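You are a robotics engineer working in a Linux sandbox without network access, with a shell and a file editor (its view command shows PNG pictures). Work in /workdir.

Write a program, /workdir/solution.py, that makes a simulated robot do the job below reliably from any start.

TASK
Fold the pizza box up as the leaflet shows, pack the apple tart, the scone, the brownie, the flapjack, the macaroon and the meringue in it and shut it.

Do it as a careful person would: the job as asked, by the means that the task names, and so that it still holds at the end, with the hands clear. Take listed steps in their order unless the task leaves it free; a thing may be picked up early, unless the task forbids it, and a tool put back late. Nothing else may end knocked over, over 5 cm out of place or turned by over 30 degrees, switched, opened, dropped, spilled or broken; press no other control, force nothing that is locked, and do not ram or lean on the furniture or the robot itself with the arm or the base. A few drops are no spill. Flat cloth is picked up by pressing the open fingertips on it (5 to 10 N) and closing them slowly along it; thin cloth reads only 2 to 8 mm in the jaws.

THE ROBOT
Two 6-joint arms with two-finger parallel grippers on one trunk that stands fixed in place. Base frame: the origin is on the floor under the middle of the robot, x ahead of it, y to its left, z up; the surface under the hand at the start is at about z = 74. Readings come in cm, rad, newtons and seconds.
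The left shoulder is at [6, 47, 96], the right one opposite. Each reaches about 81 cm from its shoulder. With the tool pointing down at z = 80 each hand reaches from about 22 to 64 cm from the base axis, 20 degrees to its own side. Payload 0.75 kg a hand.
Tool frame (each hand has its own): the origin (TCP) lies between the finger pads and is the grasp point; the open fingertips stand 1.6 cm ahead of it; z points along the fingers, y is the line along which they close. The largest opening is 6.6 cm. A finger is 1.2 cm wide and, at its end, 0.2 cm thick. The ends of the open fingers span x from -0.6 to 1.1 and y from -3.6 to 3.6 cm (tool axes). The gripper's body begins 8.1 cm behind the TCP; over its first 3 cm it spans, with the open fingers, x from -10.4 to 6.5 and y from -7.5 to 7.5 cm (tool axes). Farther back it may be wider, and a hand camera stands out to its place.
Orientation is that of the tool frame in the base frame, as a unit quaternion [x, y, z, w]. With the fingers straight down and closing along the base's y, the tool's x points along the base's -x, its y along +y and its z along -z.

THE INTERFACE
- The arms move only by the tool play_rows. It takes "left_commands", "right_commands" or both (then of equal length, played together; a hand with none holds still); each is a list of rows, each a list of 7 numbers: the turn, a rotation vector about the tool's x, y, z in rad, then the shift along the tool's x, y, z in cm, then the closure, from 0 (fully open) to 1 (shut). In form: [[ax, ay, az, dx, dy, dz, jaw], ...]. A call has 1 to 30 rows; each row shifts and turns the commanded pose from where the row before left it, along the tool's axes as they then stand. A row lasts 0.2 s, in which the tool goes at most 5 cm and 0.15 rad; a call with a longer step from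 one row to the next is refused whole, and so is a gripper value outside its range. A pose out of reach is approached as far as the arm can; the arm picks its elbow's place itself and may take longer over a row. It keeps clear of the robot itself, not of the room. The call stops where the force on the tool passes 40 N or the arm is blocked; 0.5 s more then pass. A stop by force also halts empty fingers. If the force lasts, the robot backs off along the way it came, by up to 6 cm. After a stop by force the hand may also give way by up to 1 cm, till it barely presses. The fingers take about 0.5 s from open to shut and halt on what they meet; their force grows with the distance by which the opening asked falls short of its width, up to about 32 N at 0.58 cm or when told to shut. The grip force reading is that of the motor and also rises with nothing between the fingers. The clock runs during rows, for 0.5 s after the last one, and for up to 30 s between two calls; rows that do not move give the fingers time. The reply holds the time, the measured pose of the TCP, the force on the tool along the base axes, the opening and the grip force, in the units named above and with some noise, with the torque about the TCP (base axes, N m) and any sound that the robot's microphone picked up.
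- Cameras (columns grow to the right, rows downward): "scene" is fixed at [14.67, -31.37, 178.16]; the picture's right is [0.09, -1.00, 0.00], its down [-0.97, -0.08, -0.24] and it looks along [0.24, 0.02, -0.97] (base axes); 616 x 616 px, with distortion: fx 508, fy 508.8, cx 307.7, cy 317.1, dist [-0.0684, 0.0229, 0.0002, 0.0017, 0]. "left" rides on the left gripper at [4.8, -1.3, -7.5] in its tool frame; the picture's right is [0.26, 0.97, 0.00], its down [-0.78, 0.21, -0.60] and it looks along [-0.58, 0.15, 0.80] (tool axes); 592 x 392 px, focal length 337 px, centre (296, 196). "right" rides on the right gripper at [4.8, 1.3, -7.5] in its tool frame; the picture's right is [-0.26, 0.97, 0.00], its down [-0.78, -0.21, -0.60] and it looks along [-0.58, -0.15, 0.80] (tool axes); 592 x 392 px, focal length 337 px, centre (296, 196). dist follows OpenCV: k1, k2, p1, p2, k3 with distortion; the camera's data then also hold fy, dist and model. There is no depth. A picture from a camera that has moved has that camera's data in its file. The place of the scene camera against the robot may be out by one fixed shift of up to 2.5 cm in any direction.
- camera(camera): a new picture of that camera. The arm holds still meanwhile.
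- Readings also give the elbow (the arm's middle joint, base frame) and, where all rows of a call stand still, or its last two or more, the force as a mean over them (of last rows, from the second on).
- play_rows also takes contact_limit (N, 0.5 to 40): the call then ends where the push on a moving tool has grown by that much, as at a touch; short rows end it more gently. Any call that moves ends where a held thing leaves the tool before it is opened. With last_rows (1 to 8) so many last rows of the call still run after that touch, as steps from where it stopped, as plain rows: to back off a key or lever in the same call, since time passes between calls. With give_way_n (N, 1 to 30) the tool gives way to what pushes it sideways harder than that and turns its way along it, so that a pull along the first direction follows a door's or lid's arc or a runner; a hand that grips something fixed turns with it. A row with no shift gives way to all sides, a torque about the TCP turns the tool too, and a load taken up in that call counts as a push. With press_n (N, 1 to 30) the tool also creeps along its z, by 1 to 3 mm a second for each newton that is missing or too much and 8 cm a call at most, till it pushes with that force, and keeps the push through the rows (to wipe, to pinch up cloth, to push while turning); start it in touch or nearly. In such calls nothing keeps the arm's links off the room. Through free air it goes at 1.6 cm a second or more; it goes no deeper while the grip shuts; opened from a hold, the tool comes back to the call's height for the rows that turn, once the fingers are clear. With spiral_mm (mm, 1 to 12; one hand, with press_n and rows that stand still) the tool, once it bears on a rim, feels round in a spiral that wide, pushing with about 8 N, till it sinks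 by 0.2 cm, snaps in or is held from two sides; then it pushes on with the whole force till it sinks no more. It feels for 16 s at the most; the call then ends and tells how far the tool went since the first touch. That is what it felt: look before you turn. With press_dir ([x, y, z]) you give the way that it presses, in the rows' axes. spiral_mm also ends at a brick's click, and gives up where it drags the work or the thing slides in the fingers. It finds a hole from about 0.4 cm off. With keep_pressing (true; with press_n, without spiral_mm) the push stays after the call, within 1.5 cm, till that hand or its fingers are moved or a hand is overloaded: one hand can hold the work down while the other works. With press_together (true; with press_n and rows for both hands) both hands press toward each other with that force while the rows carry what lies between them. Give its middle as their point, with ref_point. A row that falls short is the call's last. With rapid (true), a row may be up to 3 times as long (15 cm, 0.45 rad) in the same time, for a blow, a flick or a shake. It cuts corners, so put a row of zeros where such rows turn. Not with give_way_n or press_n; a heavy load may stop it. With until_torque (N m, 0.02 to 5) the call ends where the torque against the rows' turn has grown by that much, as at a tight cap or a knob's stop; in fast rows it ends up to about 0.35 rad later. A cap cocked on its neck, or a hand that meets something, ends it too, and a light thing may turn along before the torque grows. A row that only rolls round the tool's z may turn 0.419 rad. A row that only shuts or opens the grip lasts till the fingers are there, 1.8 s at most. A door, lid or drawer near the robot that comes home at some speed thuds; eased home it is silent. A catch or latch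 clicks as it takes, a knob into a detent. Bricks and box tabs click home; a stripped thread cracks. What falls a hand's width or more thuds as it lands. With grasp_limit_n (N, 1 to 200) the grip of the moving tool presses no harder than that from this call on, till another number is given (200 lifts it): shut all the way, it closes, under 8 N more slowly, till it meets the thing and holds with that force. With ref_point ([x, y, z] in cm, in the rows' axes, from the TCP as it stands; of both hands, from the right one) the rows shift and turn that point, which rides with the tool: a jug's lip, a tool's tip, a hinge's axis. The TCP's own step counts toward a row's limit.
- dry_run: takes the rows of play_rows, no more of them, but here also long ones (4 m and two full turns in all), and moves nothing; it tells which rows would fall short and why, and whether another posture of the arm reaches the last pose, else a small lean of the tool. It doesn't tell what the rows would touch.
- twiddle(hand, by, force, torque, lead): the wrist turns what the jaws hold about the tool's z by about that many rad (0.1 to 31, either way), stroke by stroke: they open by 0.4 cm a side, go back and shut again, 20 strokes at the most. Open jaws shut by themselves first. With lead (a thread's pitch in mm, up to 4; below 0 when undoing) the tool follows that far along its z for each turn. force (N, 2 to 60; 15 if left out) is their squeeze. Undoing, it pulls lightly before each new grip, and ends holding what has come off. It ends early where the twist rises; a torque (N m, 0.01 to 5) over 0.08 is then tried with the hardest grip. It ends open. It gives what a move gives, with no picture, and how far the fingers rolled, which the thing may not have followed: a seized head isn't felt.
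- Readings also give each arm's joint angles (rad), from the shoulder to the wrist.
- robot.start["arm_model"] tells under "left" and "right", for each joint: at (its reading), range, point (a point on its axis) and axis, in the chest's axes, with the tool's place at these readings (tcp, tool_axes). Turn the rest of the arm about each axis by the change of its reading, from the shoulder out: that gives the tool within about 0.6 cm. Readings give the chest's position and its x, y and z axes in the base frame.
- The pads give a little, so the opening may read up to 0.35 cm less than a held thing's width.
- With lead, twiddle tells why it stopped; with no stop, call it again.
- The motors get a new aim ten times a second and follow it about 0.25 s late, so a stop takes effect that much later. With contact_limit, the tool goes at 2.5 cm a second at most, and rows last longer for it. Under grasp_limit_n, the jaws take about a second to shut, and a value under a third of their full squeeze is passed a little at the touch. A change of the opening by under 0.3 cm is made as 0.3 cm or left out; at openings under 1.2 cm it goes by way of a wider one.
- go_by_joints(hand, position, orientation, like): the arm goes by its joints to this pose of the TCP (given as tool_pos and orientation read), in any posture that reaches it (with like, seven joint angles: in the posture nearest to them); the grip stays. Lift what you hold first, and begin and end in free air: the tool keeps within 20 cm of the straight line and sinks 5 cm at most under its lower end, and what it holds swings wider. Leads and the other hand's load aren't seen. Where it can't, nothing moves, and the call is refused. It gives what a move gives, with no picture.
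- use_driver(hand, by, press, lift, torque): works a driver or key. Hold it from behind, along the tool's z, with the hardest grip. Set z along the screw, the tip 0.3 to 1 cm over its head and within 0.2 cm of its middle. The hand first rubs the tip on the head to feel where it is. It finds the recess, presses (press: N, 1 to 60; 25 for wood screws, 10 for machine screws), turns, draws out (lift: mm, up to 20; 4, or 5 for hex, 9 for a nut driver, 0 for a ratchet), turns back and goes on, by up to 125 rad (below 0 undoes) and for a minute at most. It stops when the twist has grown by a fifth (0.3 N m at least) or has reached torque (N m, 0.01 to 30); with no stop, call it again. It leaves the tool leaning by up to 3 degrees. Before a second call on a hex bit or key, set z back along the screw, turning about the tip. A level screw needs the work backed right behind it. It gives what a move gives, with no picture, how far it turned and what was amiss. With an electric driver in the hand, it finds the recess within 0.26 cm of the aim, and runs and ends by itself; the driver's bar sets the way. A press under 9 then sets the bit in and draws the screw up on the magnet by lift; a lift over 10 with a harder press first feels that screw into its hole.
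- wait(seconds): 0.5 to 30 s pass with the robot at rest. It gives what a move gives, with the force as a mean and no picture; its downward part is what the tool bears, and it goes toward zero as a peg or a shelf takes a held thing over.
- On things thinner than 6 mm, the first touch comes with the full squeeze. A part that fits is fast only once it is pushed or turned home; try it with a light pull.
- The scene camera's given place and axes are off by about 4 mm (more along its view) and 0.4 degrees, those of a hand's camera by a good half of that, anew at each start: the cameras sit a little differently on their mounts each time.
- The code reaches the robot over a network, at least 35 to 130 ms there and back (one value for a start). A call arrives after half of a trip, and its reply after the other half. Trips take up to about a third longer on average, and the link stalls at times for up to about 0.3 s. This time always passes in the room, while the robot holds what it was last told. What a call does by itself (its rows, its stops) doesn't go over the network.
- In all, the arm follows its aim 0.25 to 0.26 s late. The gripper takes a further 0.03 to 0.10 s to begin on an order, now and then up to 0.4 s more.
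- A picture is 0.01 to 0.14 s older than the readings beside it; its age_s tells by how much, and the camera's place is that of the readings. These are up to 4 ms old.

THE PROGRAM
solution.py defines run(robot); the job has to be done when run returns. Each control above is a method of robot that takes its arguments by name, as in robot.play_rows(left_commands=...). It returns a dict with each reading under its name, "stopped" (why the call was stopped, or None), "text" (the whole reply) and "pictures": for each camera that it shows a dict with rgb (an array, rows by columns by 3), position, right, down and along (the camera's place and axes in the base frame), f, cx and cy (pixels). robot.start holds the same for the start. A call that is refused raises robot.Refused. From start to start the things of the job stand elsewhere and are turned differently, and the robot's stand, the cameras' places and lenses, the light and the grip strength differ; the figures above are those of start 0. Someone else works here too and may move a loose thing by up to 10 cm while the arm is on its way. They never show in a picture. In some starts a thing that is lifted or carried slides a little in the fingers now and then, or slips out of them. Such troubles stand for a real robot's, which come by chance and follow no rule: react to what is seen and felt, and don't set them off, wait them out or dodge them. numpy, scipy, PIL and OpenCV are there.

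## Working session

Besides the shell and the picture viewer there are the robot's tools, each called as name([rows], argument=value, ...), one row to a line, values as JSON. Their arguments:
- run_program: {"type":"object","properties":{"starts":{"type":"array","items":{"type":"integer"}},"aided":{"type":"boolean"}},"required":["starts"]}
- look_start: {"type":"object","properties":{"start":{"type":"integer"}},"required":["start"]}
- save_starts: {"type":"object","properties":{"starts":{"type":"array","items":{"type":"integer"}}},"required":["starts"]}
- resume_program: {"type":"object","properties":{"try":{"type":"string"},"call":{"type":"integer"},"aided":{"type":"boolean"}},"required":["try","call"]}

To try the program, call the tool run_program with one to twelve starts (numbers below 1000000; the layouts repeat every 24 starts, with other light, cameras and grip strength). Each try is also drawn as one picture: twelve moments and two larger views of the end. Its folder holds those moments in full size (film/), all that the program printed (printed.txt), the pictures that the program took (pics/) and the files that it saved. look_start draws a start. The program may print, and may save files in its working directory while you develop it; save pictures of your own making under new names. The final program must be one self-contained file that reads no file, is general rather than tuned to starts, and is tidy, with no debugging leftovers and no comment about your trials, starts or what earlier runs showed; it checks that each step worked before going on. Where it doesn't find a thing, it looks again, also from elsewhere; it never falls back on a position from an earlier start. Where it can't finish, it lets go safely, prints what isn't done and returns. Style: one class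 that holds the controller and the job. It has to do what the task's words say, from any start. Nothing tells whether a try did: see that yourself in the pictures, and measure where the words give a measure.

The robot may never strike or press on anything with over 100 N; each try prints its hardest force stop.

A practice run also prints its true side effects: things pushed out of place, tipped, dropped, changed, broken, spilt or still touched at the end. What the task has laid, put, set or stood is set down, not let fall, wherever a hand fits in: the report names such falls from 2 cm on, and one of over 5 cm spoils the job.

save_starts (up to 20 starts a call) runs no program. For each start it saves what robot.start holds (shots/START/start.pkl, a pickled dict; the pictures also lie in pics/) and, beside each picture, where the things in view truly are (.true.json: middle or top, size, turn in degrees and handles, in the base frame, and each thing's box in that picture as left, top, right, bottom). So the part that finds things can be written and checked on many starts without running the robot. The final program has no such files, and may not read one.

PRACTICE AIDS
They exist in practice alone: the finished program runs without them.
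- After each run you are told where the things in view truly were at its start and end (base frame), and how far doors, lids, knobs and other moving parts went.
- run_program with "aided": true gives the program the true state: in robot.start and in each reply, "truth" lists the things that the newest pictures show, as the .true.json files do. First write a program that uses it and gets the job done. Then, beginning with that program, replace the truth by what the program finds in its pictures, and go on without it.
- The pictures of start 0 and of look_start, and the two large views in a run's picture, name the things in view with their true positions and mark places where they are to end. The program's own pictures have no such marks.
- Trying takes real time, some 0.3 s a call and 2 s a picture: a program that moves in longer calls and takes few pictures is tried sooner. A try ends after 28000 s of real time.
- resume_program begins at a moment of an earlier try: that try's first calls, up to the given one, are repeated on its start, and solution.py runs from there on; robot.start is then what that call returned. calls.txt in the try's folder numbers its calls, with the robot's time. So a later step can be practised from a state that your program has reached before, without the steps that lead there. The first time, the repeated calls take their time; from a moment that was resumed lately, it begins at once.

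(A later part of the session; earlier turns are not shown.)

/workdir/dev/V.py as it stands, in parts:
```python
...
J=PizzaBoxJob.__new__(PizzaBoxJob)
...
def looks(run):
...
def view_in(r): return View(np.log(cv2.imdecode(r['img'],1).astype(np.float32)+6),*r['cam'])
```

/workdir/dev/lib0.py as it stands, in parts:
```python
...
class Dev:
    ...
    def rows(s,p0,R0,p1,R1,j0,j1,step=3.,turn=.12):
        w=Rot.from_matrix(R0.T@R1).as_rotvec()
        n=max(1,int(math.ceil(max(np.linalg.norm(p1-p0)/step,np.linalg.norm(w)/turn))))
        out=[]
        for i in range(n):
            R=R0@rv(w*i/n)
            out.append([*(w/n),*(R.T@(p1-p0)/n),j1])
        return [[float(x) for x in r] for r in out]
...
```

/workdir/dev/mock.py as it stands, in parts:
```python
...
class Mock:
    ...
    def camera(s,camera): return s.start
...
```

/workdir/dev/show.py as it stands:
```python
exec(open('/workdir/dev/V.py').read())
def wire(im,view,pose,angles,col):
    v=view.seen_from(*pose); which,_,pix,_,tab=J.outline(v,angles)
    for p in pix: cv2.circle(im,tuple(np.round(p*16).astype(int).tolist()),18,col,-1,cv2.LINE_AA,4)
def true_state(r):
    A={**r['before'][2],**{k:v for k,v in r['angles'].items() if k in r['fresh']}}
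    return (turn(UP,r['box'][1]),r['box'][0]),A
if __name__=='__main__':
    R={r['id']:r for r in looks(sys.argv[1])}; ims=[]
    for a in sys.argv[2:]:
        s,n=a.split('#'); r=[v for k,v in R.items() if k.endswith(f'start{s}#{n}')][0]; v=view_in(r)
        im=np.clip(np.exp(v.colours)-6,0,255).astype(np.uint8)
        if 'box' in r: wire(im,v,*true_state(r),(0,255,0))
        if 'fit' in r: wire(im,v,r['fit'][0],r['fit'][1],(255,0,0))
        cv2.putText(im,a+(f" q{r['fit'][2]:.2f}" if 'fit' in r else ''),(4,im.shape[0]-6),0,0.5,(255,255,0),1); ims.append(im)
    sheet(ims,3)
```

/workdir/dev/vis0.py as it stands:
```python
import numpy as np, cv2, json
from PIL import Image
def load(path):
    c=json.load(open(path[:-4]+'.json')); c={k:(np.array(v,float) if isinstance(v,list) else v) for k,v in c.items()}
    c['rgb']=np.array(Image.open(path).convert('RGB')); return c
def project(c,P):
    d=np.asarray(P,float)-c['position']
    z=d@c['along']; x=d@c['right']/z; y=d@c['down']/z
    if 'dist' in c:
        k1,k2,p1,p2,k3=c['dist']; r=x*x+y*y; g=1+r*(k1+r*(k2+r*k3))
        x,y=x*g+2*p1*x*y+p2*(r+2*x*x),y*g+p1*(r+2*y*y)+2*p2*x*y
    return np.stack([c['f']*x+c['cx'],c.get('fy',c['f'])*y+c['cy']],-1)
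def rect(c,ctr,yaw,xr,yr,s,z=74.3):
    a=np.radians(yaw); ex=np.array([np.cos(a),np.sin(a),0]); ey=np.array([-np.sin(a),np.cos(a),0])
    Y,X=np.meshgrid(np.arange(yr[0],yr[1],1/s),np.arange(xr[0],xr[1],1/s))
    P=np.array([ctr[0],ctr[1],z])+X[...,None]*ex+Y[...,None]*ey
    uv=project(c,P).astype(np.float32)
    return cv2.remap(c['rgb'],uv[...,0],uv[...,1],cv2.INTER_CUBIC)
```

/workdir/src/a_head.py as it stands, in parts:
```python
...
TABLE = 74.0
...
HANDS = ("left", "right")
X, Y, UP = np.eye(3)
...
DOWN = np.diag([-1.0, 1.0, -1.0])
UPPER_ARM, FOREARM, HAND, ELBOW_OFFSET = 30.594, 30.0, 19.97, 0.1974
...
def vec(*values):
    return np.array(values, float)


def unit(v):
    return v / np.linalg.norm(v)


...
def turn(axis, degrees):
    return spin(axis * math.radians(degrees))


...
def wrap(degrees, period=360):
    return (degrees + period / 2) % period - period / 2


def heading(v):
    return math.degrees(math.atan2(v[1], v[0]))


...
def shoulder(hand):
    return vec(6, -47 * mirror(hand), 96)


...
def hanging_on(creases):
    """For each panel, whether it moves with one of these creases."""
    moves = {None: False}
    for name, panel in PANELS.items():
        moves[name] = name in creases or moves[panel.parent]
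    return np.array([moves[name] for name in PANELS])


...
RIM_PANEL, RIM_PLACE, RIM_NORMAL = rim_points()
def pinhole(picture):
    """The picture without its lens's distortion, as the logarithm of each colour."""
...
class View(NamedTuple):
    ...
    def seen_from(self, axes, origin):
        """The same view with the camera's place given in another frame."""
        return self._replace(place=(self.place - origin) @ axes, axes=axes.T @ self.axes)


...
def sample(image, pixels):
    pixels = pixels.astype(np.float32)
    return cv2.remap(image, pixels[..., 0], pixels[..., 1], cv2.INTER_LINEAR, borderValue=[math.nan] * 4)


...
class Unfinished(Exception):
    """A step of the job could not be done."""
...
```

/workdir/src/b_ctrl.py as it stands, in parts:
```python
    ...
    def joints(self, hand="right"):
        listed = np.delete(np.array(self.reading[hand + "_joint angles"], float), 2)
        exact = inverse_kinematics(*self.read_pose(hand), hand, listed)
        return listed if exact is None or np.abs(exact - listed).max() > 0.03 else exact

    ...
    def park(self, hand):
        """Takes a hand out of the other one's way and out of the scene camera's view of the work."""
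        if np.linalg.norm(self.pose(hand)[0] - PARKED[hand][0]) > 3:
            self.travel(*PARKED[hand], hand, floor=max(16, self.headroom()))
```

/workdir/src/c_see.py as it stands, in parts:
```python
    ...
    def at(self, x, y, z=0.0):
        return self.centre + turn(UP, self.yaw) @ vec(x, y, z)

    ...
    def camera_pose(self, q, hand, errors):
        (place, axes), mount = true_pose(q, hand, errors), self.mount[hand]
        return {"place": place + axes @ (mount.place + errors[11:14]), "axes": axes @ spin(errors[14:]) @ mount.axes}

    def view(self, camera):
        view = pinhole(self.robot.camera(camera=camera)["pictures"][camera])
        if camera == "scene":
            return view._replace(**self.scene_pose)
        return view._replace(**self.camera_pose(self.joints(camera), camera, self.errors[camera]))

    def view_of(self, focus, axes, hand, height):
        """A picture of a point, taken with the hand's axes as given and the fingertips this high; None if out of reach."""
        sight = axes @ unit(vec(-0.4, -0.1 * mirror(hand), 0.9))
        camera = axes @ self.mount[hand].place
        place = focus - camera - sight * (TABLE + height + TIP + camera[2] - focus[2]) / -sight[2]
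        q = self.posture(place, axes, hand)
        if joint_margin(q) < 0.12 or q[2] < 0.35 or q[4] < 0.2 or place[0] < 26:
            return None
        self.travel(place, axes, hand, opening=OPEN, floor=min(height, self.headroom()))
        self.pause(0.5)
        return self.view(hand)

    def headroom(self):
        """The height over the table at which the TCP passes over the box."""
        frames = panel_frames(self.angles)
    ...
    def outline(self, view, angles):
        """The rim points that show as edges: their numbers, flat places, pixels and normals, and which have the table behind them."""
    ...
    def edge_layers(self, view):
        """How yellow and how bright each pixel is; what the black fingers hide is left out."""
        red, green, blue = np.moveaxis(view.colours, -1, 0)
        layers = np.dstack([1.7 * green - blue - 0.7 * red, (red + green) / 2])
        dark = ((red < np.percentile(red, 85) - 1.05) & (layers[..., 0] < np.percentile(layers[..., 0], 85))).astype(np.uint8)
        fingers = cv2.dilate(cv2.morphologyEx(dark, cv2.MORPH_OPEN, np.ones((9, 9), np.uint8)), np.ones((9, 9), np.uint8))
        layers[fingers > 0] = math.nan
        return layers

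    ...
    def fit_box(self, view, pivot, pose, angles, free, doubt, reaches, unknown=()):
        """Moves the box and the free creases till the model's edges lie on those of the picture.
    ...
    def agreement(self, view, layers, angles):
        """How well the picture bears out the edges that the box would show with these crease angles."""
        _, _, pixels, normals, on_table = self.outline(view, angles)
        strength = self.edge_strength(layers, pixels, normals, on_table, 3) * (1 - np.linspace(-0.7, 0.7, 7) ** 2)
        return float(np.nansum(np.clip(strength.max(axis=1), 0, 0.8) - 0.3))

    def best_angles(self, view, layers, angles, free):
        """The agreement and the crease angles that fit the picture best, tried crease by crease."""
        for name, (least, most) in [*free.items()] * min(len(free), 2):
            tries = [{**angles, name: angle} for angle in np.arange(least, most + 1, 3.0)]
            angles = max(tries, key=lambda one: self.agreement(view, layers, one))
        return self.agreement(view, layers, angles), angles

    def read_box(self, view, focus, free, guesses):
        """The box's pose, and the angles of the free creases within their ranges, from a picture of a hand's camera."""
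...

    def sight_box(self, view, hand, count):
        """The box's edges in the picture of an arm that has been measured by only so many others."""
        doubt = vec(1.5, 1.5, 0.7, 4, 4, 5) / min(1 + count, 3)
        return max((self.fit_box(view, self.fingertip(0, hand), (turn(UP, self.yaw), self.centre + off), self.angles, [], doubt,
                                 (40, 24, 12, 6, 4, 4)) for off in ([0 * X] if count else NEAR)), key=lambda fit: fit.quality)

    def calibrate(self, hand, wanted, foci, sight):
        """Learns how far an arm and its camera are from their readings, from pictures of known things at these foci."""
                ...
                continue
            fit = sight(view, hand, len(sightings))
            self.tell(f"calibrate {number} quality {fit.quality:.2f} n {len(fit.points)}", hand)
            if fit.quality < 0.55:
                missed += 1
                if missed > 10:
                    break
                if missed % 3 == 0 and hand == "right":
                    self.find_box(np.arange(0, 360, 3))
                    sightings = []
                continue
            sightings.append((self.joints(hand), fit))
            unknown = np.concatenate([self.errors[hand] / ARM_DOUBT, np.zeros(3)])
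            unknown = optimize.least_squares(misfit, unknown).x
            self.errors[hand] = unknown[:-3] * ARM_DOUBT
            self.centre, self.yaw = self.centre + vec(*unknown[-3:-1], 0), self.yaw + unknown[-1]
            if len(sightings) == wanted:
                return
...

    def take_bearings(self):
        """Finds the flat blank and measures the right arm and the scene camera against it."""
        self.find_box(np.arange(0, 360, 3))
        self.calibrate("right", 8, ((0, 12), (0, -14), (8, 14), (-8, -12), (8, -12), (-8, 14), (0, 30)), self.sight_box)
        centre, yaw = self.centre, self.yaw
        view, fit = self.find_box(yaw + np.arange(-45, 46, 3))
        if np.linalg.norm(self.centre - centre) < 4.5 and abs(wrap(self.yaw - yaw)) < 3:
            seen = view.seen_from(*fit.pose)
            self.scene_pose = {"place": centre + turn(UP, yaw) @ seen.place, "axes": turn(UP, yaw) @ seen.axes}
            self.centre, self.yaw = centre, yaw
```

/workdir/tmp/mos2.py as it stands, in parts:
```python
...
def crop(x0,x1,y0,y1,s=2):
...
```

View /workdir/tmp/m.png

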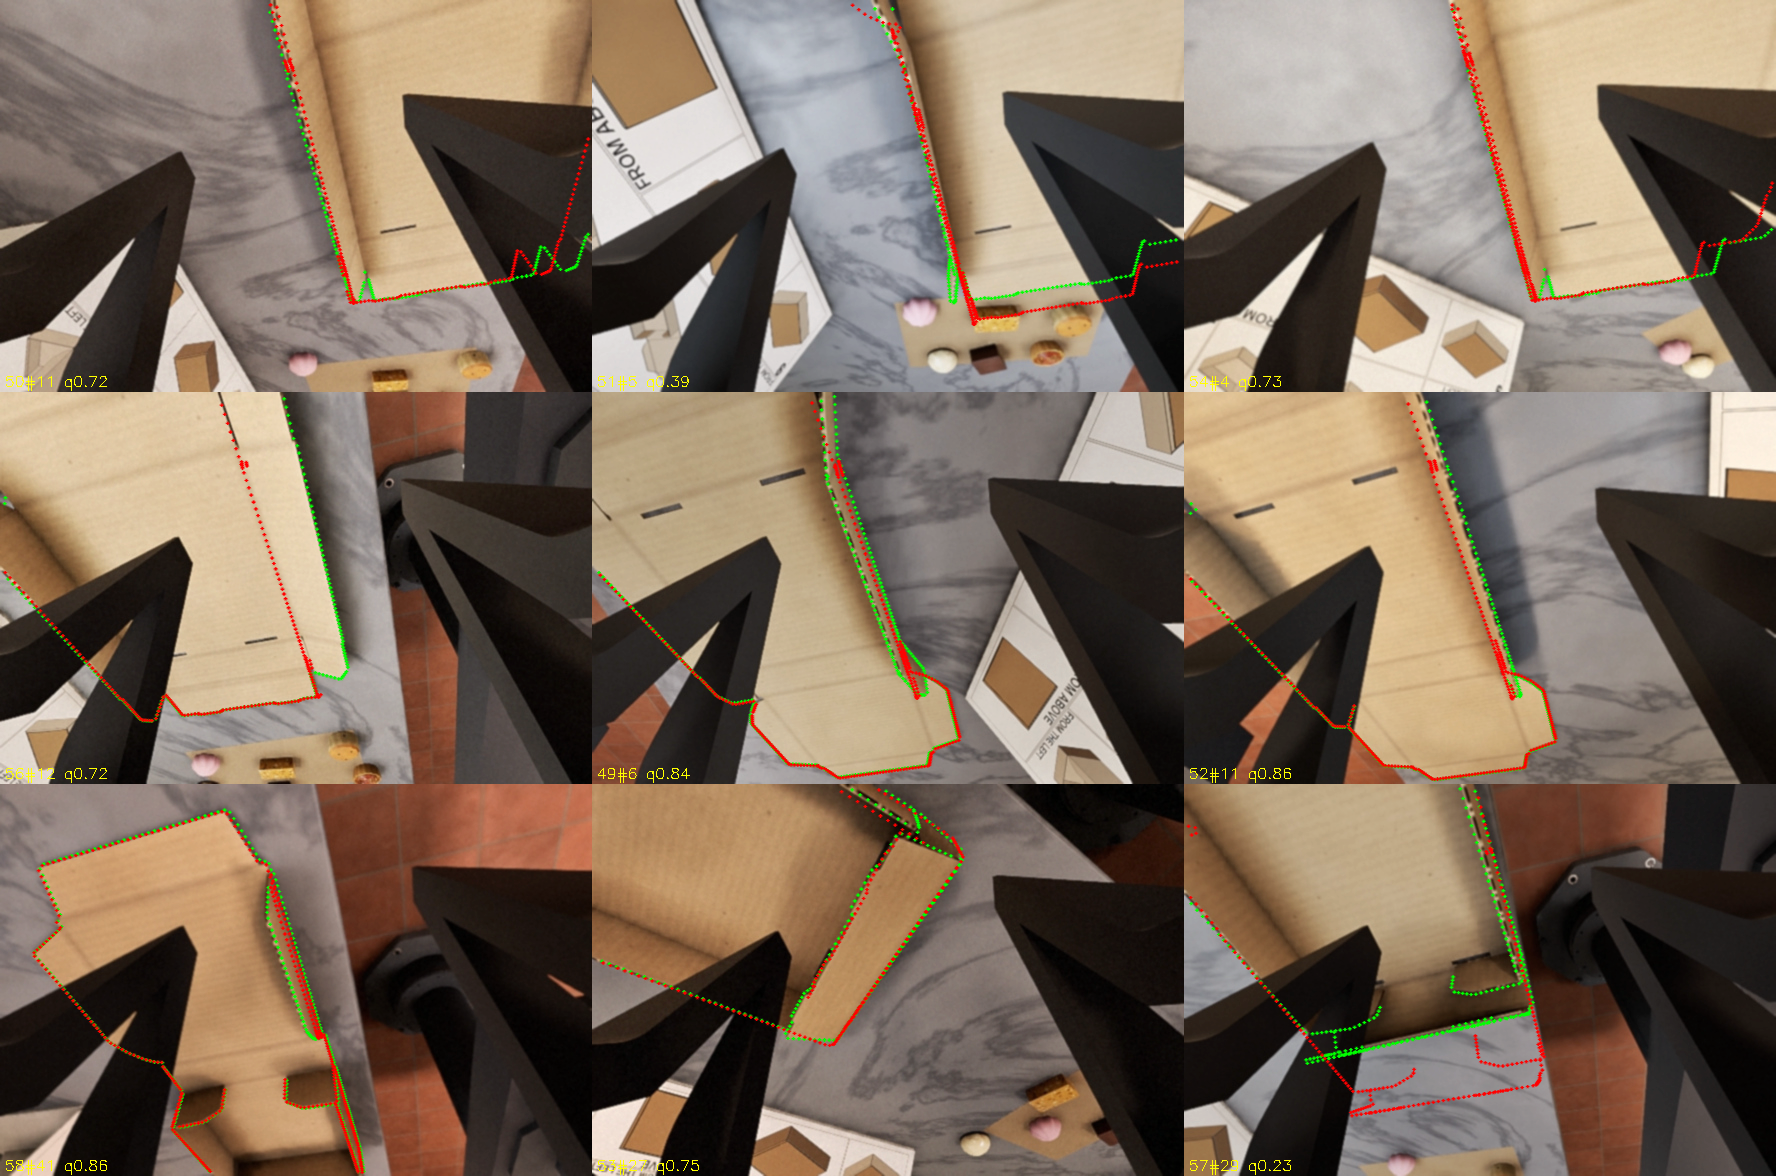

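```bash
cd /workdir; grep -B8 -A3 "LOOK29 " runs/091_start57/log.txt | sed -E 's/ M\[[^]]*\]//' | cut -c1-170; ls runs/091_start51/pics | grep scene.png | tr '\n' ' '; python3 - <<'E'
exec(open('/workdir/dev/V.py').read())
for s in (50,51,58):
    R=looks(f'091_start{s}'); print(s,len(R),[(r['id'].split('#')[1],r.get('kind','L')) for r in R[-6:]])
E
python3 dev/show.py 091 51#68 51#69 51#70 51#71 50#79 58#76; python3 - <<'E'
from PIL import Image
import glob
a=Image.open('/workdir/tmp/m.png'); ims=[]
for s in (50,51,58):
    ims.append(Image.open(sorted(glob.glob(f'/workdir/runs/091_start{s}/pics/*scene.png'))[-1]).convert('RGB').crop((60,170,356,420)).resize((592,500),Image.BICUBIC))
M=Image.new('RGB',(a.width,a.height+500)); M.paste(a,(0,0))
for k,i in enumerate(ims): M.paste(i,(592*k,a.height))
M.save('/workdir/tmp/m.png')
E
```

```text
557 LOOK28 q 0.91 err [ 0.12 -0.48] -0.7 Fw=40/48 Iw=43/44
   CHEAT front wall 40 -> 48
== mark crease_front at call 558, t=836.4
-- slide_box right side 42 -44 180 t=836
  [560] STOP row 3: the force on the tool passed its limit at 50 N (the readings ar
560 astride: op 2.37/1 F[-2 1 5] [-1.6 4.1 4.9][0.8 4.1 5.2] box 38.3,-52.9,183.1 Rfe=79 Rs=81 Wt=42 Fw=48 Iw=44 Rbe=-32 Ls=88
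561 gripped: op 0.00/26 F[2 -1 0] [-0.3 4.1 5.3][-0.3 4.1 5.3] box 38.4,-52.9,182.8 Rfe=88 Rs=92 Wt=42 Fw=47 Iw=44 Rbe=-32 Ls=88
562 carried: op 0.00/25 F[1 -1 0] [-4.3 -4.9 3.4][-4.3 -4.9 3.4] box 38.4,-52.9,182.7 Rfe=88 Rs=92 Wt=42 Fw=47 Iw=44 Rbe=-32 Ls=88 Lfe=86
566 LOOK29 q 0.23 err [0.15 9.55] -1.6 Rs=83/92
   CHEAT right side 83 -> 92
   CHEAT pose
-- slide_box right side 42 -44 180 t=853
000_scene.png 004_scene.png 041_scene.png 1119_scene.png 1213_scene.png 540_scene.png 603_scene.png 964_scene.png 50 80 [('75', 'L'), ('76', 'L'), ('77', 'L'), ('78', 'L'), ('79', 'L'), ('80', 'scene')]
51 72 [('67', 'L'), ('68', 'L'), ('69', 'L'), ('70', 'L'), ('71', 'L'), ('72', 'scene')]
58 77 [('72', 'L'), ('73', 'L'), ('74', 'L'), ('75', 'L'), ('76', 'L'), ('77', 'scene')]
```

View /workdir/tmp/m.png

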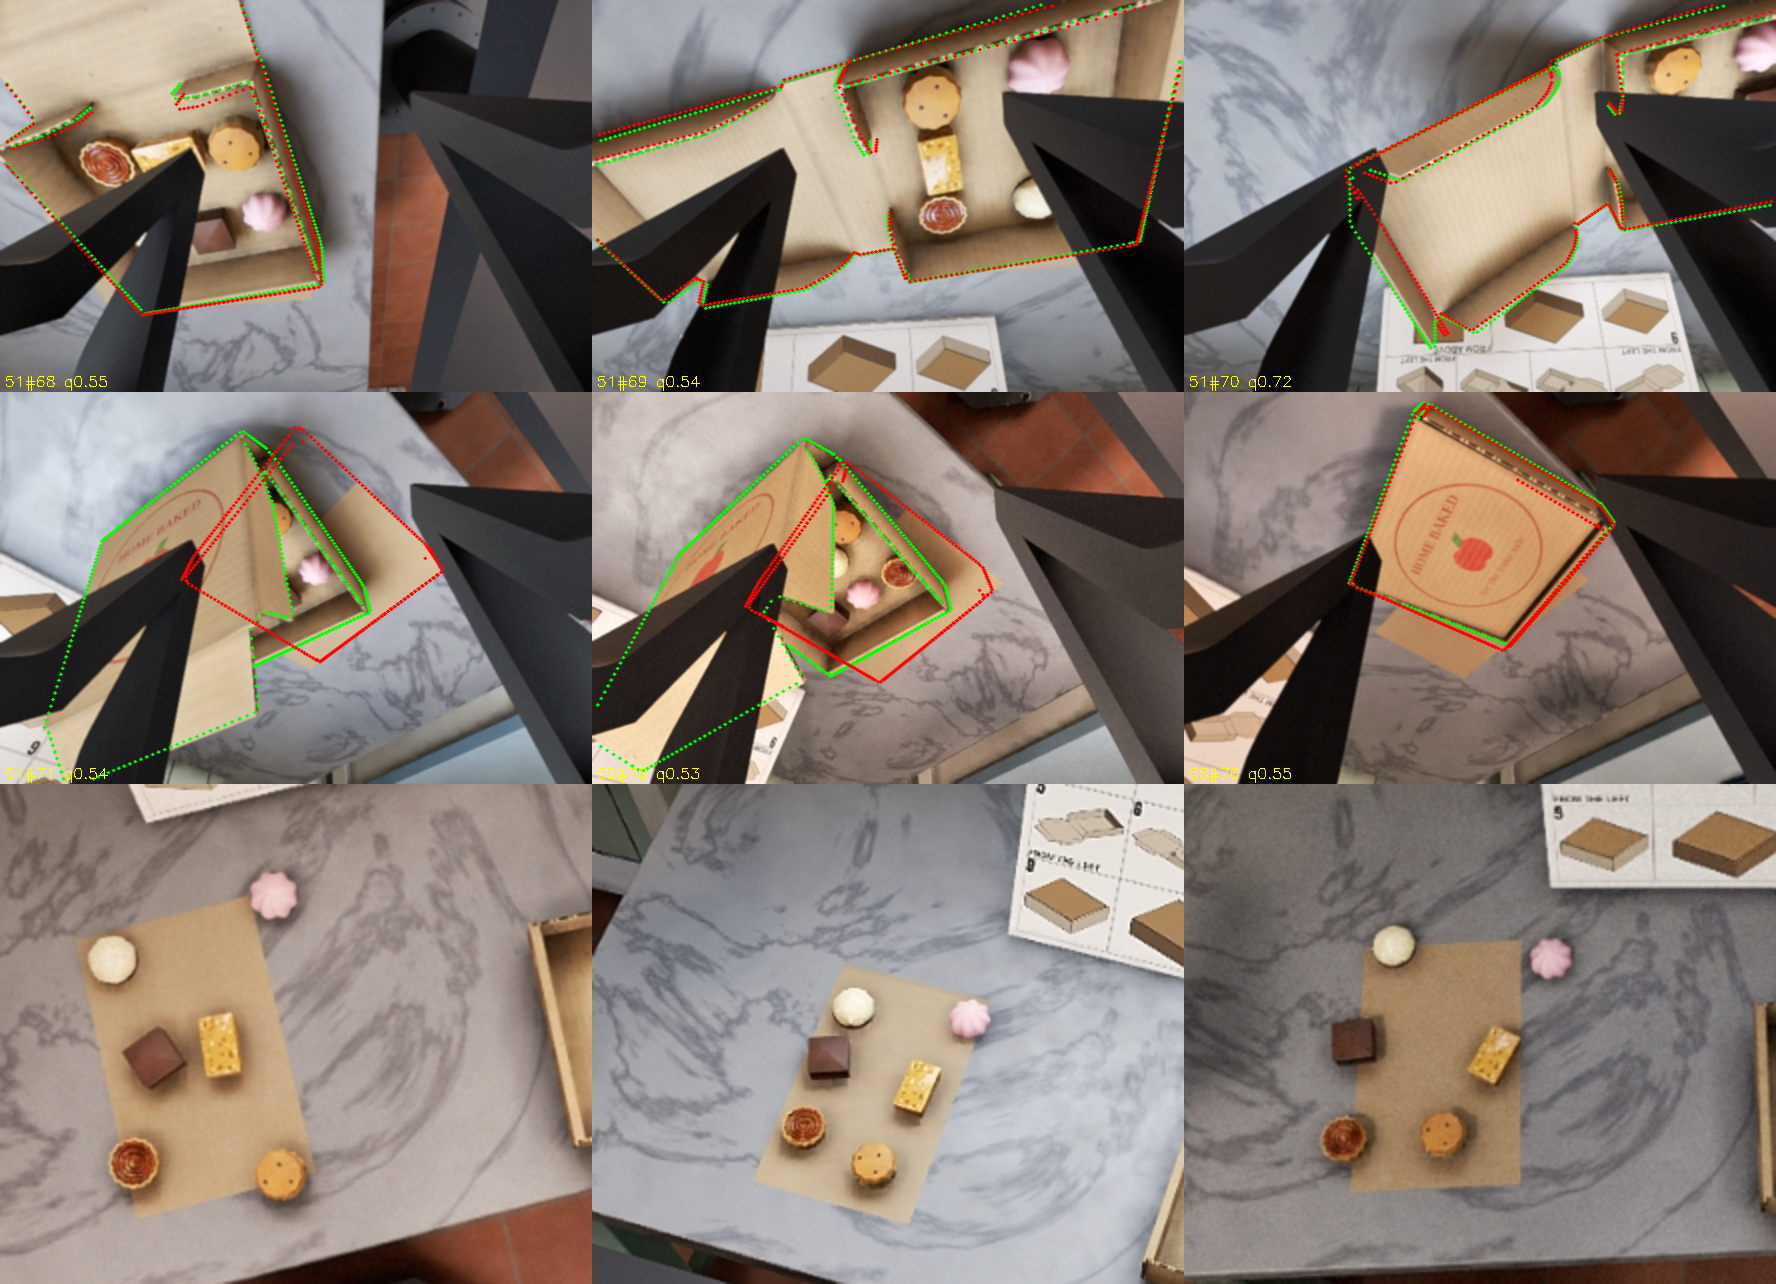

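```bash
cd /workdir; python3 - <<'E'
p='src/c_see.py'; s=open(p).read()
a=s.index('    def view(self, camera):'); b=s.index('    def view_of(')
s=s[:a]+'''    def view(self, camera):
        view = pinhole(self.robot.camera(camera=camera)["pictures"][camera])
        if camera == "scene":
            return self.without_arms(view._replace(**self.scene_pose))
        return view._replace(**self.camera_pose(self.joints(camera), camera, self.errors[camera]))

    def without_arms(self, view):
        """The picture with what the arms hide left out."""
        hidden = np.zeros(view.colours.shape[:2], np.uint8)
        for hand in HANDS:
            place, axes = self.pose(hand)
            balls = np.array([(*shoulder(hand), 8), (*self.reading[hand + "_elbow"], 6.5), (*place - HAND * axes[:, 2], 5),
                              (*place - 10 * axes[:, 2], 8), (*place, 4.5)])
            for ball in np.linspace(balls[:-1], balls[1:], 8).reshape(-1, 4):
                radius = ball[3] * view.f / ((ball[:3] - view.place) @ view.axes[:, 2])
                cv2.circle(hidden, view.pixels(ball[:3]).astype(int).tolist(), int(radius), 1, -1)
        view.colours[hidden > 0] = math.nan
        return view

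'''+s[b:]
s=s.replace("np.percentile(red, 85) - 1.05) & (layers[..., 0] < np.percentile(layers[..., 0], 85))","np.nanpercentile(red, 85) - 1.05) & (layers[..., 0] < np.nanpercentile(layers[..., 0], 85))")
a=s.index('    def best_angles('); b=s.index('    def sight_box(')
s=s[:a]+'''    def read_box(self, view, focus, free):
        """The box's exact pose, and the angles of the free creases within their ranges, from a picture of a hand's camera."""
        layers, angles, doubt = self.edge_layers(view), self.angles, vec(0.25, 0.25, 0.08, 0.15, 0.15, 0.6, *[5] * len(free))
        pose = self.fit_box(view, focus, (turn(UP, self.yaw), self.centre), angles, [], doubt[:6], (10, 6, 4), free).pose
        for name, (least, most) in [*free.items()] * min(len(free), 2):
            tries = [{**angles, name: angle} for angle in np.arange(least, most + 1, 3.0)]
            angles = max(tries, key=lambda one: self.agreement(view.seen_from(*pose), layers, one))
        return self.fit_box(view, focus, pose, angles, list(free), doubt, (6, 4, 4))

    def look(self, x, y, facing, free=(), height=17, slant=np.eye(3)):
        """Measures the box anew, looking at its point (x, y) along the heading facing (in its own frame) or from elsewhere."""
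        missed, located = 0, self.closure["left"] == 1
        for lean, more, higher in itertools.product((0, 15, 30), (0, 180, 45, -45, 90, -90), (0, 6)):
            if not located:
                located = self.find_box(unknown=free, park=missed > 1)
            focus, ahead = self.at(x, y), turn(UP, self.yaw + facing + more) @ X
            axes = turn(np.cross(unit(focus - shoulder("right")), UP), lean) @ slant @ turn(UP, heading(ahead)) @ DOWN
            view = self.view_of(focus - 4 * ahead, axes, "right", height + higher)
            if view is None:
                continue
            fit = self.read_box(view, focus, dict(free))
            if self.accept(view, fit, focus, free, missed):
                return self.adopt(fit)
            missed, located = missed + 1, self.closure["left"] == 1
            if missed > 7:
                break
        raise Unfinished("the box could not be made out")

    def accept(self, view, fit, focus, free, missed):
        return fit.quality > 0.55 - 0.04 * missed

    def search_box(self, view, angles, unknown, radius, turned):
        """Finds the box in a picture of the scene camera, within radius cm and turned degrees of where it was."""
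        cell, half = 0.5, 84
        steps = np.arange(-round(radius / cell) - half, round(radius / cell) + half + 1) * cell
        ground = self.centre + np.stack([*np.meshgrid(steps, steps, indexing="ij"), np.zeros((len(steps),) * 2)], axis=-1)
        yellow = sample(self.edge_layers(view)[..., 0], view.pixels(ground))
        table = np.nanpercentile(yellow[np.abs(ground[..., 0] - 48) < 24], 30)
        card = np.nan_to_num(np.clip((yellow - table) / 0.2, 0, 1), nan=0.3)
        seen = view.seen_from(turn(UP, self.yaw), self.centre)
        which, _, pixels, normals, on_table = self.outline(seen, angles)
        used = on_table & ~hanging_on(unknown)[RIM_PANEL[which]]
        rays = [seen.rays((pixels + side * normals * seen.f / np.linalg.norm(seen.place))[used]) for side in (-0.8, 0.8)]
        inside, outside = (seen.place - way * seen.place[2] / way[:, 2:] for way in rays)
        found = []
        for yaw in self.yaw + np.arange(-turned, turned + 1, 3):
            pattern = np.zeros((2 * half + 1, 2 * half + 1), np.float32)
            for points, sign in ((inside, 1), (outside, -1)):
                cells = np.clip(np.round((points @ turn(UP, yaw).T)[:, :2] / cell).astype(int), -half, half) + half
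                np.add.at(pattern, tuple(cells.T), sign)
            scores = cv2.matchTemplate(card, pattern, cv2.TM_CCORR)
            found.append((scores.max(), yaw, *ground[half:, half:][np.unravel_index(scores.argmax(), scores.shape)]))
        _, yaw, *centre = max(found)
        doubt = vec(1, 1, 0.01 if self.scene_pose else 1, 0.02, 0.02, 3)
        return self.fit_box(view, vec(*centre), (turn(UP, yaw), vec(*centre)), angles, [], doubt, (8, 5, 4), unknown)

    def adopt(self, fit):
        self.centre, self.yaw, self.angles = vec(*fit.pose[1][:2], TABLE), heading(fit.pose[0][:, 0]), fit.angles

    def find_box(self, guesses=({},), unknown=(), park=True):
        """Looks for the box with the scene camera, in whichever of the guessed shapes fits best; returns the picture and the fit.

        Panels that hang on an unknown crease are left out. Where the box is not made out, the arms go out of the way."""
        for attempt in range(0 if not park else 1 if self.scene_pose else 2, 5):
            for hand in HANDS if attempt else ():
                self.park(hand)
            view, bounds = self.view("scene"), ((5, 12), (13, 45), (40, 180))[min(attempt, 2)]
            fits = (self.search_box(view, {**self.angles, **guess}, unknown, *bounds) for guess in guesses)
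            fit = max(fits, key=lambda fit: self.agreement(view.seen_from(*fit.pose), self.edge_layers(view), fit.angles))
            if self.located(view, fit, unknown, attempt):
                self.adopt(fit)
                return view, fit
        raise Unfinished("the box was not found")

    def located(self, view, fit, unknown, attempt):
        return fit.quality > (0.55, 0.4, 0.4, 0.33, 0.28)[attempt] and len(fit.points) > 50

'''+s[b:]
s=s.replace('''                    self.find_box(np.arange(0, 360, 3))
                    sightings = []''','''                    self.find_box()
                    sightings = []''')
a=s.index('    def take_bearings(')
s=s[:a]+'''    def take_bearings(self):
        """Finds the flat blank and measures the right arm and the scene camera against it, while it lies still."""
        view, fit = self.find_box()
        for _ in range(4):
            before = self.centre, self.yaw
            self.calibrate("right", 8, ((0, 12), (0, -14), (8, 14), (-8, -12), (8, -12), (-8, 14), (0, 30)), self.sight_box)
            centre, yaw = self.centre, self.yaw
            view, fit = self.find_box()
            if np.linalg.norm(self.centre - before[0]) < 0.3 and abs(wrap(self.yaw - before[1])) < 0.6:
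                seen = view.seen_from(*fit.pose)
                self.scene_pose = {"place": centre + turn(UP, yaw) @ seen.place, "axes": turn(UP, yaw) @ seen.axes}
                self.centre, self.yaw = centre, yaw
                return
        raise Unfinished("the blank does not lie still")
'''
s=s.replace("        view, fit = self.find_box()\n        for _ in range(4):","        self.find_box()\n        for _ in range(4):")
open(p,'w').write(s)
E
cat > tmp/v1.py <<'E'
exec(open('/workdir/dev/V.py').read())
rng=np.random.default_rng(0); rows=[]; t0=time.time()
for r in looks('091'):
    if 'fit' not in r or not r['free']: continue
    v=view_in(r); J.centre=r['box'][0]+vec(*rng.normal(0,.15,2),0); J.yaw=r['box'][1]+rng.normal(0,.3); J.angles=dict(r['before'][2])
    free={k:((18,108) if x==(45,108) and 'ear' not in k else x) for k,x in r['free'].items()}
    f=J.read_box(v,r['focus'],free)
    loc=turn(UP,-r['box'][1])@(r['focus']-r['box'][0]); err=(f.pose[1]+f.pose[0]@loc-r['focus'])[:2]
    bad=np.linalg.norm(err)>0.5 or f.quality<.55; txt=''
    for k in free:
        if k not in r['fresh']: continue
        tv=r['angles'][k]; g=f.angles[k]; o=r['fit'][1][k]
        if k=='inner wall': tv+=r['angles']['wall top']; g+=f.angles['wall top']; o+=r['fit'][1]['wall top']
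        txt+=f' {k} {g:.0f}/{tv:.0f} (old {o:.0f})'; bad|=abs(g-tv)>7; rows.append((k,g-tv,o-tv))
    if bad: print(r['id'][9:],f'q {f.quality:.2f}',err,txt)
print(time.time()-t0)
for k in sorted({r[0] for r in rows}):
    a=np.array([r[1:] for r in rows if r[0]==k]); print(k,len(a),'bias',np.median(a,0),'p90',np.percentile(abs(a),90,axis=0))
E
timeout 560 python3 tmp/v1.py
```

```text
48#4 q 0.27 [0.07 0.04]  left side 90/66 (old 65)
48#5 q 0.46 [ 0.06 -0.05]  left side 93/92 (old 95)
48#10 q 0.53 [ 0.18 -0.11]  right side 80/67 (old 65)
48#26 q 0.84 [0.07 0.19]  front wall 43/40 (old 40) inner wall 162/96 (old 95)
48#27 q 0.84 [ 0.03 -0.8 ]  right side 93/92 (old 93)
48#29 q 0.80 [ 0.02 -0.03]  front wall 40/41 (old 48) inner wall 166/96 (old 83)
48#30 q 0.74 [0.04 0.12]  front wall 42/41 (old 75) inner wall 146/96 (old 121)
48#31 q 0.85 [ 0.09 -0.65]  right side 93/92 (old 93)
48#33 q 0.81 [ 0.03 -0.06]  front wall 39/41 (old 47) inner wall 167/96 (old 162)
48#34 q 0.78 [0.   0.04]  front wall 42/41 (old 76) inner wall 149/96 (old 119)
48#35 q 0.85 [ 0.07 -0.55]  right side 92/92 (old 92)
49#6 q 0.84 [ 0.02 -0.03]  left side 79/89 (old 79)
49#7 q 0.27 [0.23 0.09]  left side 95/88 (old 89)
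49#23 q 0.77 [-0.13  0.21]  inner wall 35/27 (old 36)
49#30 q 0.66 [-0.09 -0.46]  front wall 26/37 (old 53) inner wall 100/87 (old 61)
49#33 q 0.78 [0.07 0.32]  front wall 38/37 (old 38) inner wall 172/87 (old 83)
49#34 q 0.70 [ 0.16 -0.55]  front wall 25/37 (old 47) inner wall 99/87 (old 138)
49#37 q 0.73 [0.18 0.25]  front wall 37/36 (old 61) inner wall 164/87 (old 140)
50#12 q 0.57 [0.34 0.05]  left side 96/87 (old 98)
50#28 q 0.80 [-0.03 -0.41]  right side 79/92 (old 90)
50#30 q 0.91 [ 0.   -0.04]  front wall 88/90 (old 88) inner wall 188/179 (old 188)
50#31 q 0.86 [ 0.04 -0.11]  front wall 87/89 (old 88) inner wall 188/179 (old 188)
50#79 q 0.38 [0.24 0.33]  lid 90/48 (old 87)
51#5 q 0.37 [ 0.24 -0.04]  left side 89/87 (old 93)
51#6 q 0.48 [-0.09 -0.06]  left side 88/87 (old 99)
51#22 q 0.70 [-0.25  0.14]  front wall 25/20 (old 25) inner wall 85/92 (old 85)
51#24 q 0.68 [-0.39 -0.17]  front wall 38/41 (old 78) inner wall 157/93 (old 125)
51#26 q 0.72 [0.07 0.04]  front wall 41/40 (old 41) inner wall 169/92 (old 160)
51#27 q 0.47 [-0.03  0.35]  front wall 83/90 (old 87) inner wall 180/179 (old 188)
51#28 q 0.79 [-0.02 -0.14]  front wall 87/89 (old 87) inner wall 188/179 (old 188)
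51#39 q 0.79 [-0.18  0.1 ]  right wing 81/95 (old 78)
51#68 q 0.46 [0.17 0.02]  right side 90/90 (old 88)
51#70 q 0.51 [ 0.21 -0.01]  back wall 31/33 (old 31)
51#71 q 0.11 [ 0.13 -0.19]  lid 39/54 (old 93)
52#11 q 0.51 [0.05 0.15]  left side 79/70 (old 80)
52#28 q 0.76 [-0.03  0.22]  front wall 45/43 (old 38) inner wall 164/94 (old 96)
52#29 q 0.87 [ 0.06 -0.57]  right side 92/92 (old 92)
52#31 q 0.81 [0.06 0.09]  front wall 44/43 (old 40) inner wall 166/94 (old 95)
52#33 q 0.78 [ 0.09 -0.57]  right side 79/91 (old 90)
52#35 q 0.83 [ 0.05 -0.14]  front wall 40/43 (old 40) inner wall 167/94 (old 95)
52#36 q 0.83 [ 0.09 -0.02]  front wall 41/43 (old 41) inner wall 169/94 (old 94)
52#37 q 0.84 [ 0.04 -0.68]  right side 90/90 (old 90)
53#13 q 0.64 [-0.08 -0.08]  left side 77/87 (old 92)
53#30 q 0.84 [ 0.12 -0.36]  front wall 46/52 (old 49) inner wall 95/104 (old 104)
53#31 q 0.76 [0.15 0.1 ]  front wall 53/52 (old 76) inner wall 126/104 (old 106)
53#32 q 0.83 [0.15 0.93]  right side 91/91 (old 91)
53#33 q 0.84 [ 0.06 -0.46]  front wall 45/52 (old 48) inner wall 95/104 (old 103)
53#34 q 0.88 [ 0.16 -0.09]  front wall 51/52 (old 50) inner wall 97/104 (old 103)
53#35 q 0.83 [0.18 0.21]  front wall 54/52 (old 49) inner wall 138/104 (old 104)
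54#27 q 0.83 [0.03 0.27]  front wall 48/43 (old 47) inner wall 163/95 (old 88)
54#28 q 0.82 [0.05 0.13]  front wall 46/44 (old 47) inner wall 162/95 (old 87)
54#30 q 0.81 [ 0.   -0.03]  front wall 43/43 (old 42) inner wall 158/95 (old 94)
54#31 q 0.79 [0.05 0.09]  front wall 46/44 (old 74) inner wall 146/95 (old 122)
54#33 q 0.80 [ 0.11 -0.62]  right side 87/89 (old 87)
54#35 q 0.81 [-0.01 -0.22]  front wall 41/43 (old 50) inner wall 161/95 (old 81)
54#36 q 0.83 [0.05 0.32]  front wall 48/43 (old 47) inner wall 160/95 (old 86)
55#14 q 0.77 [-0.01  0.08]  right front ear 99/86 (old 99) right side 93/92 (old 93)
55#30 q 0.70 [0.04 0.09]  front wall 45/43 (old 78) inner wall 142/97 (old 115)
55#31 q 0.79 [0.07 0.05]  front wall 45/43 (old 78) inner wall 142/97 (old 114)
55#34 q 0.64 [0.14 0.12]  front wall 45/43 (old 74) inner wall 140/97 (old 191)
55#35 q 0.65 [0.15 0.05]  front wall 45/43 (old 73) inner wall 144/97 (old 121)
56#7 q 0.53 [ 0.06 -0.04]  left side 91/93 (old 93)
56#27 q 0.77 [-0.22  0.04]  front wall 26/22 (old 26) inner wall 89/96 (old 89)
56#29 q 0.65 [-0.22  0.09]  front wall 43/42 (old 75) inner wall 143/96 (old 118)
56#33 q 0.81 [0.01 0.19]  front wall 46/42 (old 44) inner wall 162/96 (old 91)
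56#34 q 0.82 [-0.07 -0.83]  right side 88/89 (old 87)
56#36 q 0.78 [0.13 0.14]  front wall 44/42 (old 73) inner wall 144/96 (old 116)
56#37 q 0.81 [ 0.1  -0.19]  front wall 39/42 (old 42) inner wall 166/96 (old 94)
56#38 q 0.84 [-0.  -0.7]  right side 85/87 (old 85)
57#33 q 0.84 [ 0.07 -0.15]  front wall 45/48 (old 44) inner wall 98/114 (old 115)
57#37 q 0.78 [0.11 0.12]  front wall 52/49 (old 44) inner wall 143/114 (old 117)
57#40 q 0.86 [0.12 0.25]  front wall 55/50 (old 50) inner wall 134/114 (old 114)
58#26 q 0.81 [0.02 0.01]  front wall 88/90 (old 85) inner wall 207/179 (old 210)
58#27 q 0.86 [ 0.01 -0.14]  front wall 87/89 (old 86) inner wall 209/179 (old 209)
58#41 q 0.85 [0.22 0.06]  right wing 81/95 (old 81)
58#45 q 0.66 [ 0.11 -0.02]  left wing 80/72 (old 80)
58#76 q 0.52 [0.09 0.12]  lid 90/94 (old 87)
59#5 q 0.53 [-0.03  0.03]  right side 67/67 (old 66)
59#7 q 0.50 [0.04 0.07]  right side 92/94 (old 92)
59#20 q 0.63 [-0.04  0.15]  inner wall 32/18 (old 18)
59#21 q 0.66 [0.04 0.2 ]  inner wall 38/29 (old 37)
59#27 q 0.64 [0.02 0.05]  front wall 46/45 (old 56) inner wall 153/88 (old 66)
59#30 q 0.78 [0.15 0.13]  front wall 46/45 (old 75) inner wall 152/88 (old 126)
59#31 q 0.78 [0.15 0.06]  front wall 46/45 (old 52) inner wall 152/88 (old 70)
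59#32 q 0.75 [0.16 0.06]  front wall 46/45 (old 55) inner wall 151/88 (old 66)
59#35 q 0.66 [ 0.17 -0.02]  front wall 44/45 (old 42) inner wall 149/93 (old 107)
59#36 q 0.71 [0.1 0. ]  front wall 45/45 (old 51) inner wall 147/93 (old 76)
178.29873275756836
back wall 3 bias [-1.59 -1.97] p90 [2.12 2.06]
flap 9 bias [-0.78 -0.96] p90 [2.18 2.34]
front wall 111 bias [-0.1   1.06] p90 [ 4.48 31.2 ]
inner wall 179 bias [0.81 0.16] p90 [64.29 23.46]
left back ear 6 bias [0.03 0.13] p90 [2.35 2.3 ]
left front ear 24 bias [-0.71 -0.91] p90 [2.18 4.27]
left side 94 bias [0.73 1.08] p90 [3.13 5.48]
left wing 12 bias [-0.39 -0.35] p90 [4.   4.07]
lid 3 bias [-4.57 38.38] p90 [36.41 39.18]
right back ear 9 bias [-1.18 -1.02] p90 [3.17 3.78]
right front ear 24 bias [0.41 0.69] p90 [5.06 3.76]
right side 136 bias [-0.79 -1.03] p90 [2.45 2.46]
right wing 14 bias [-2.15 -2.02] p90 [10.77 10.87]
```

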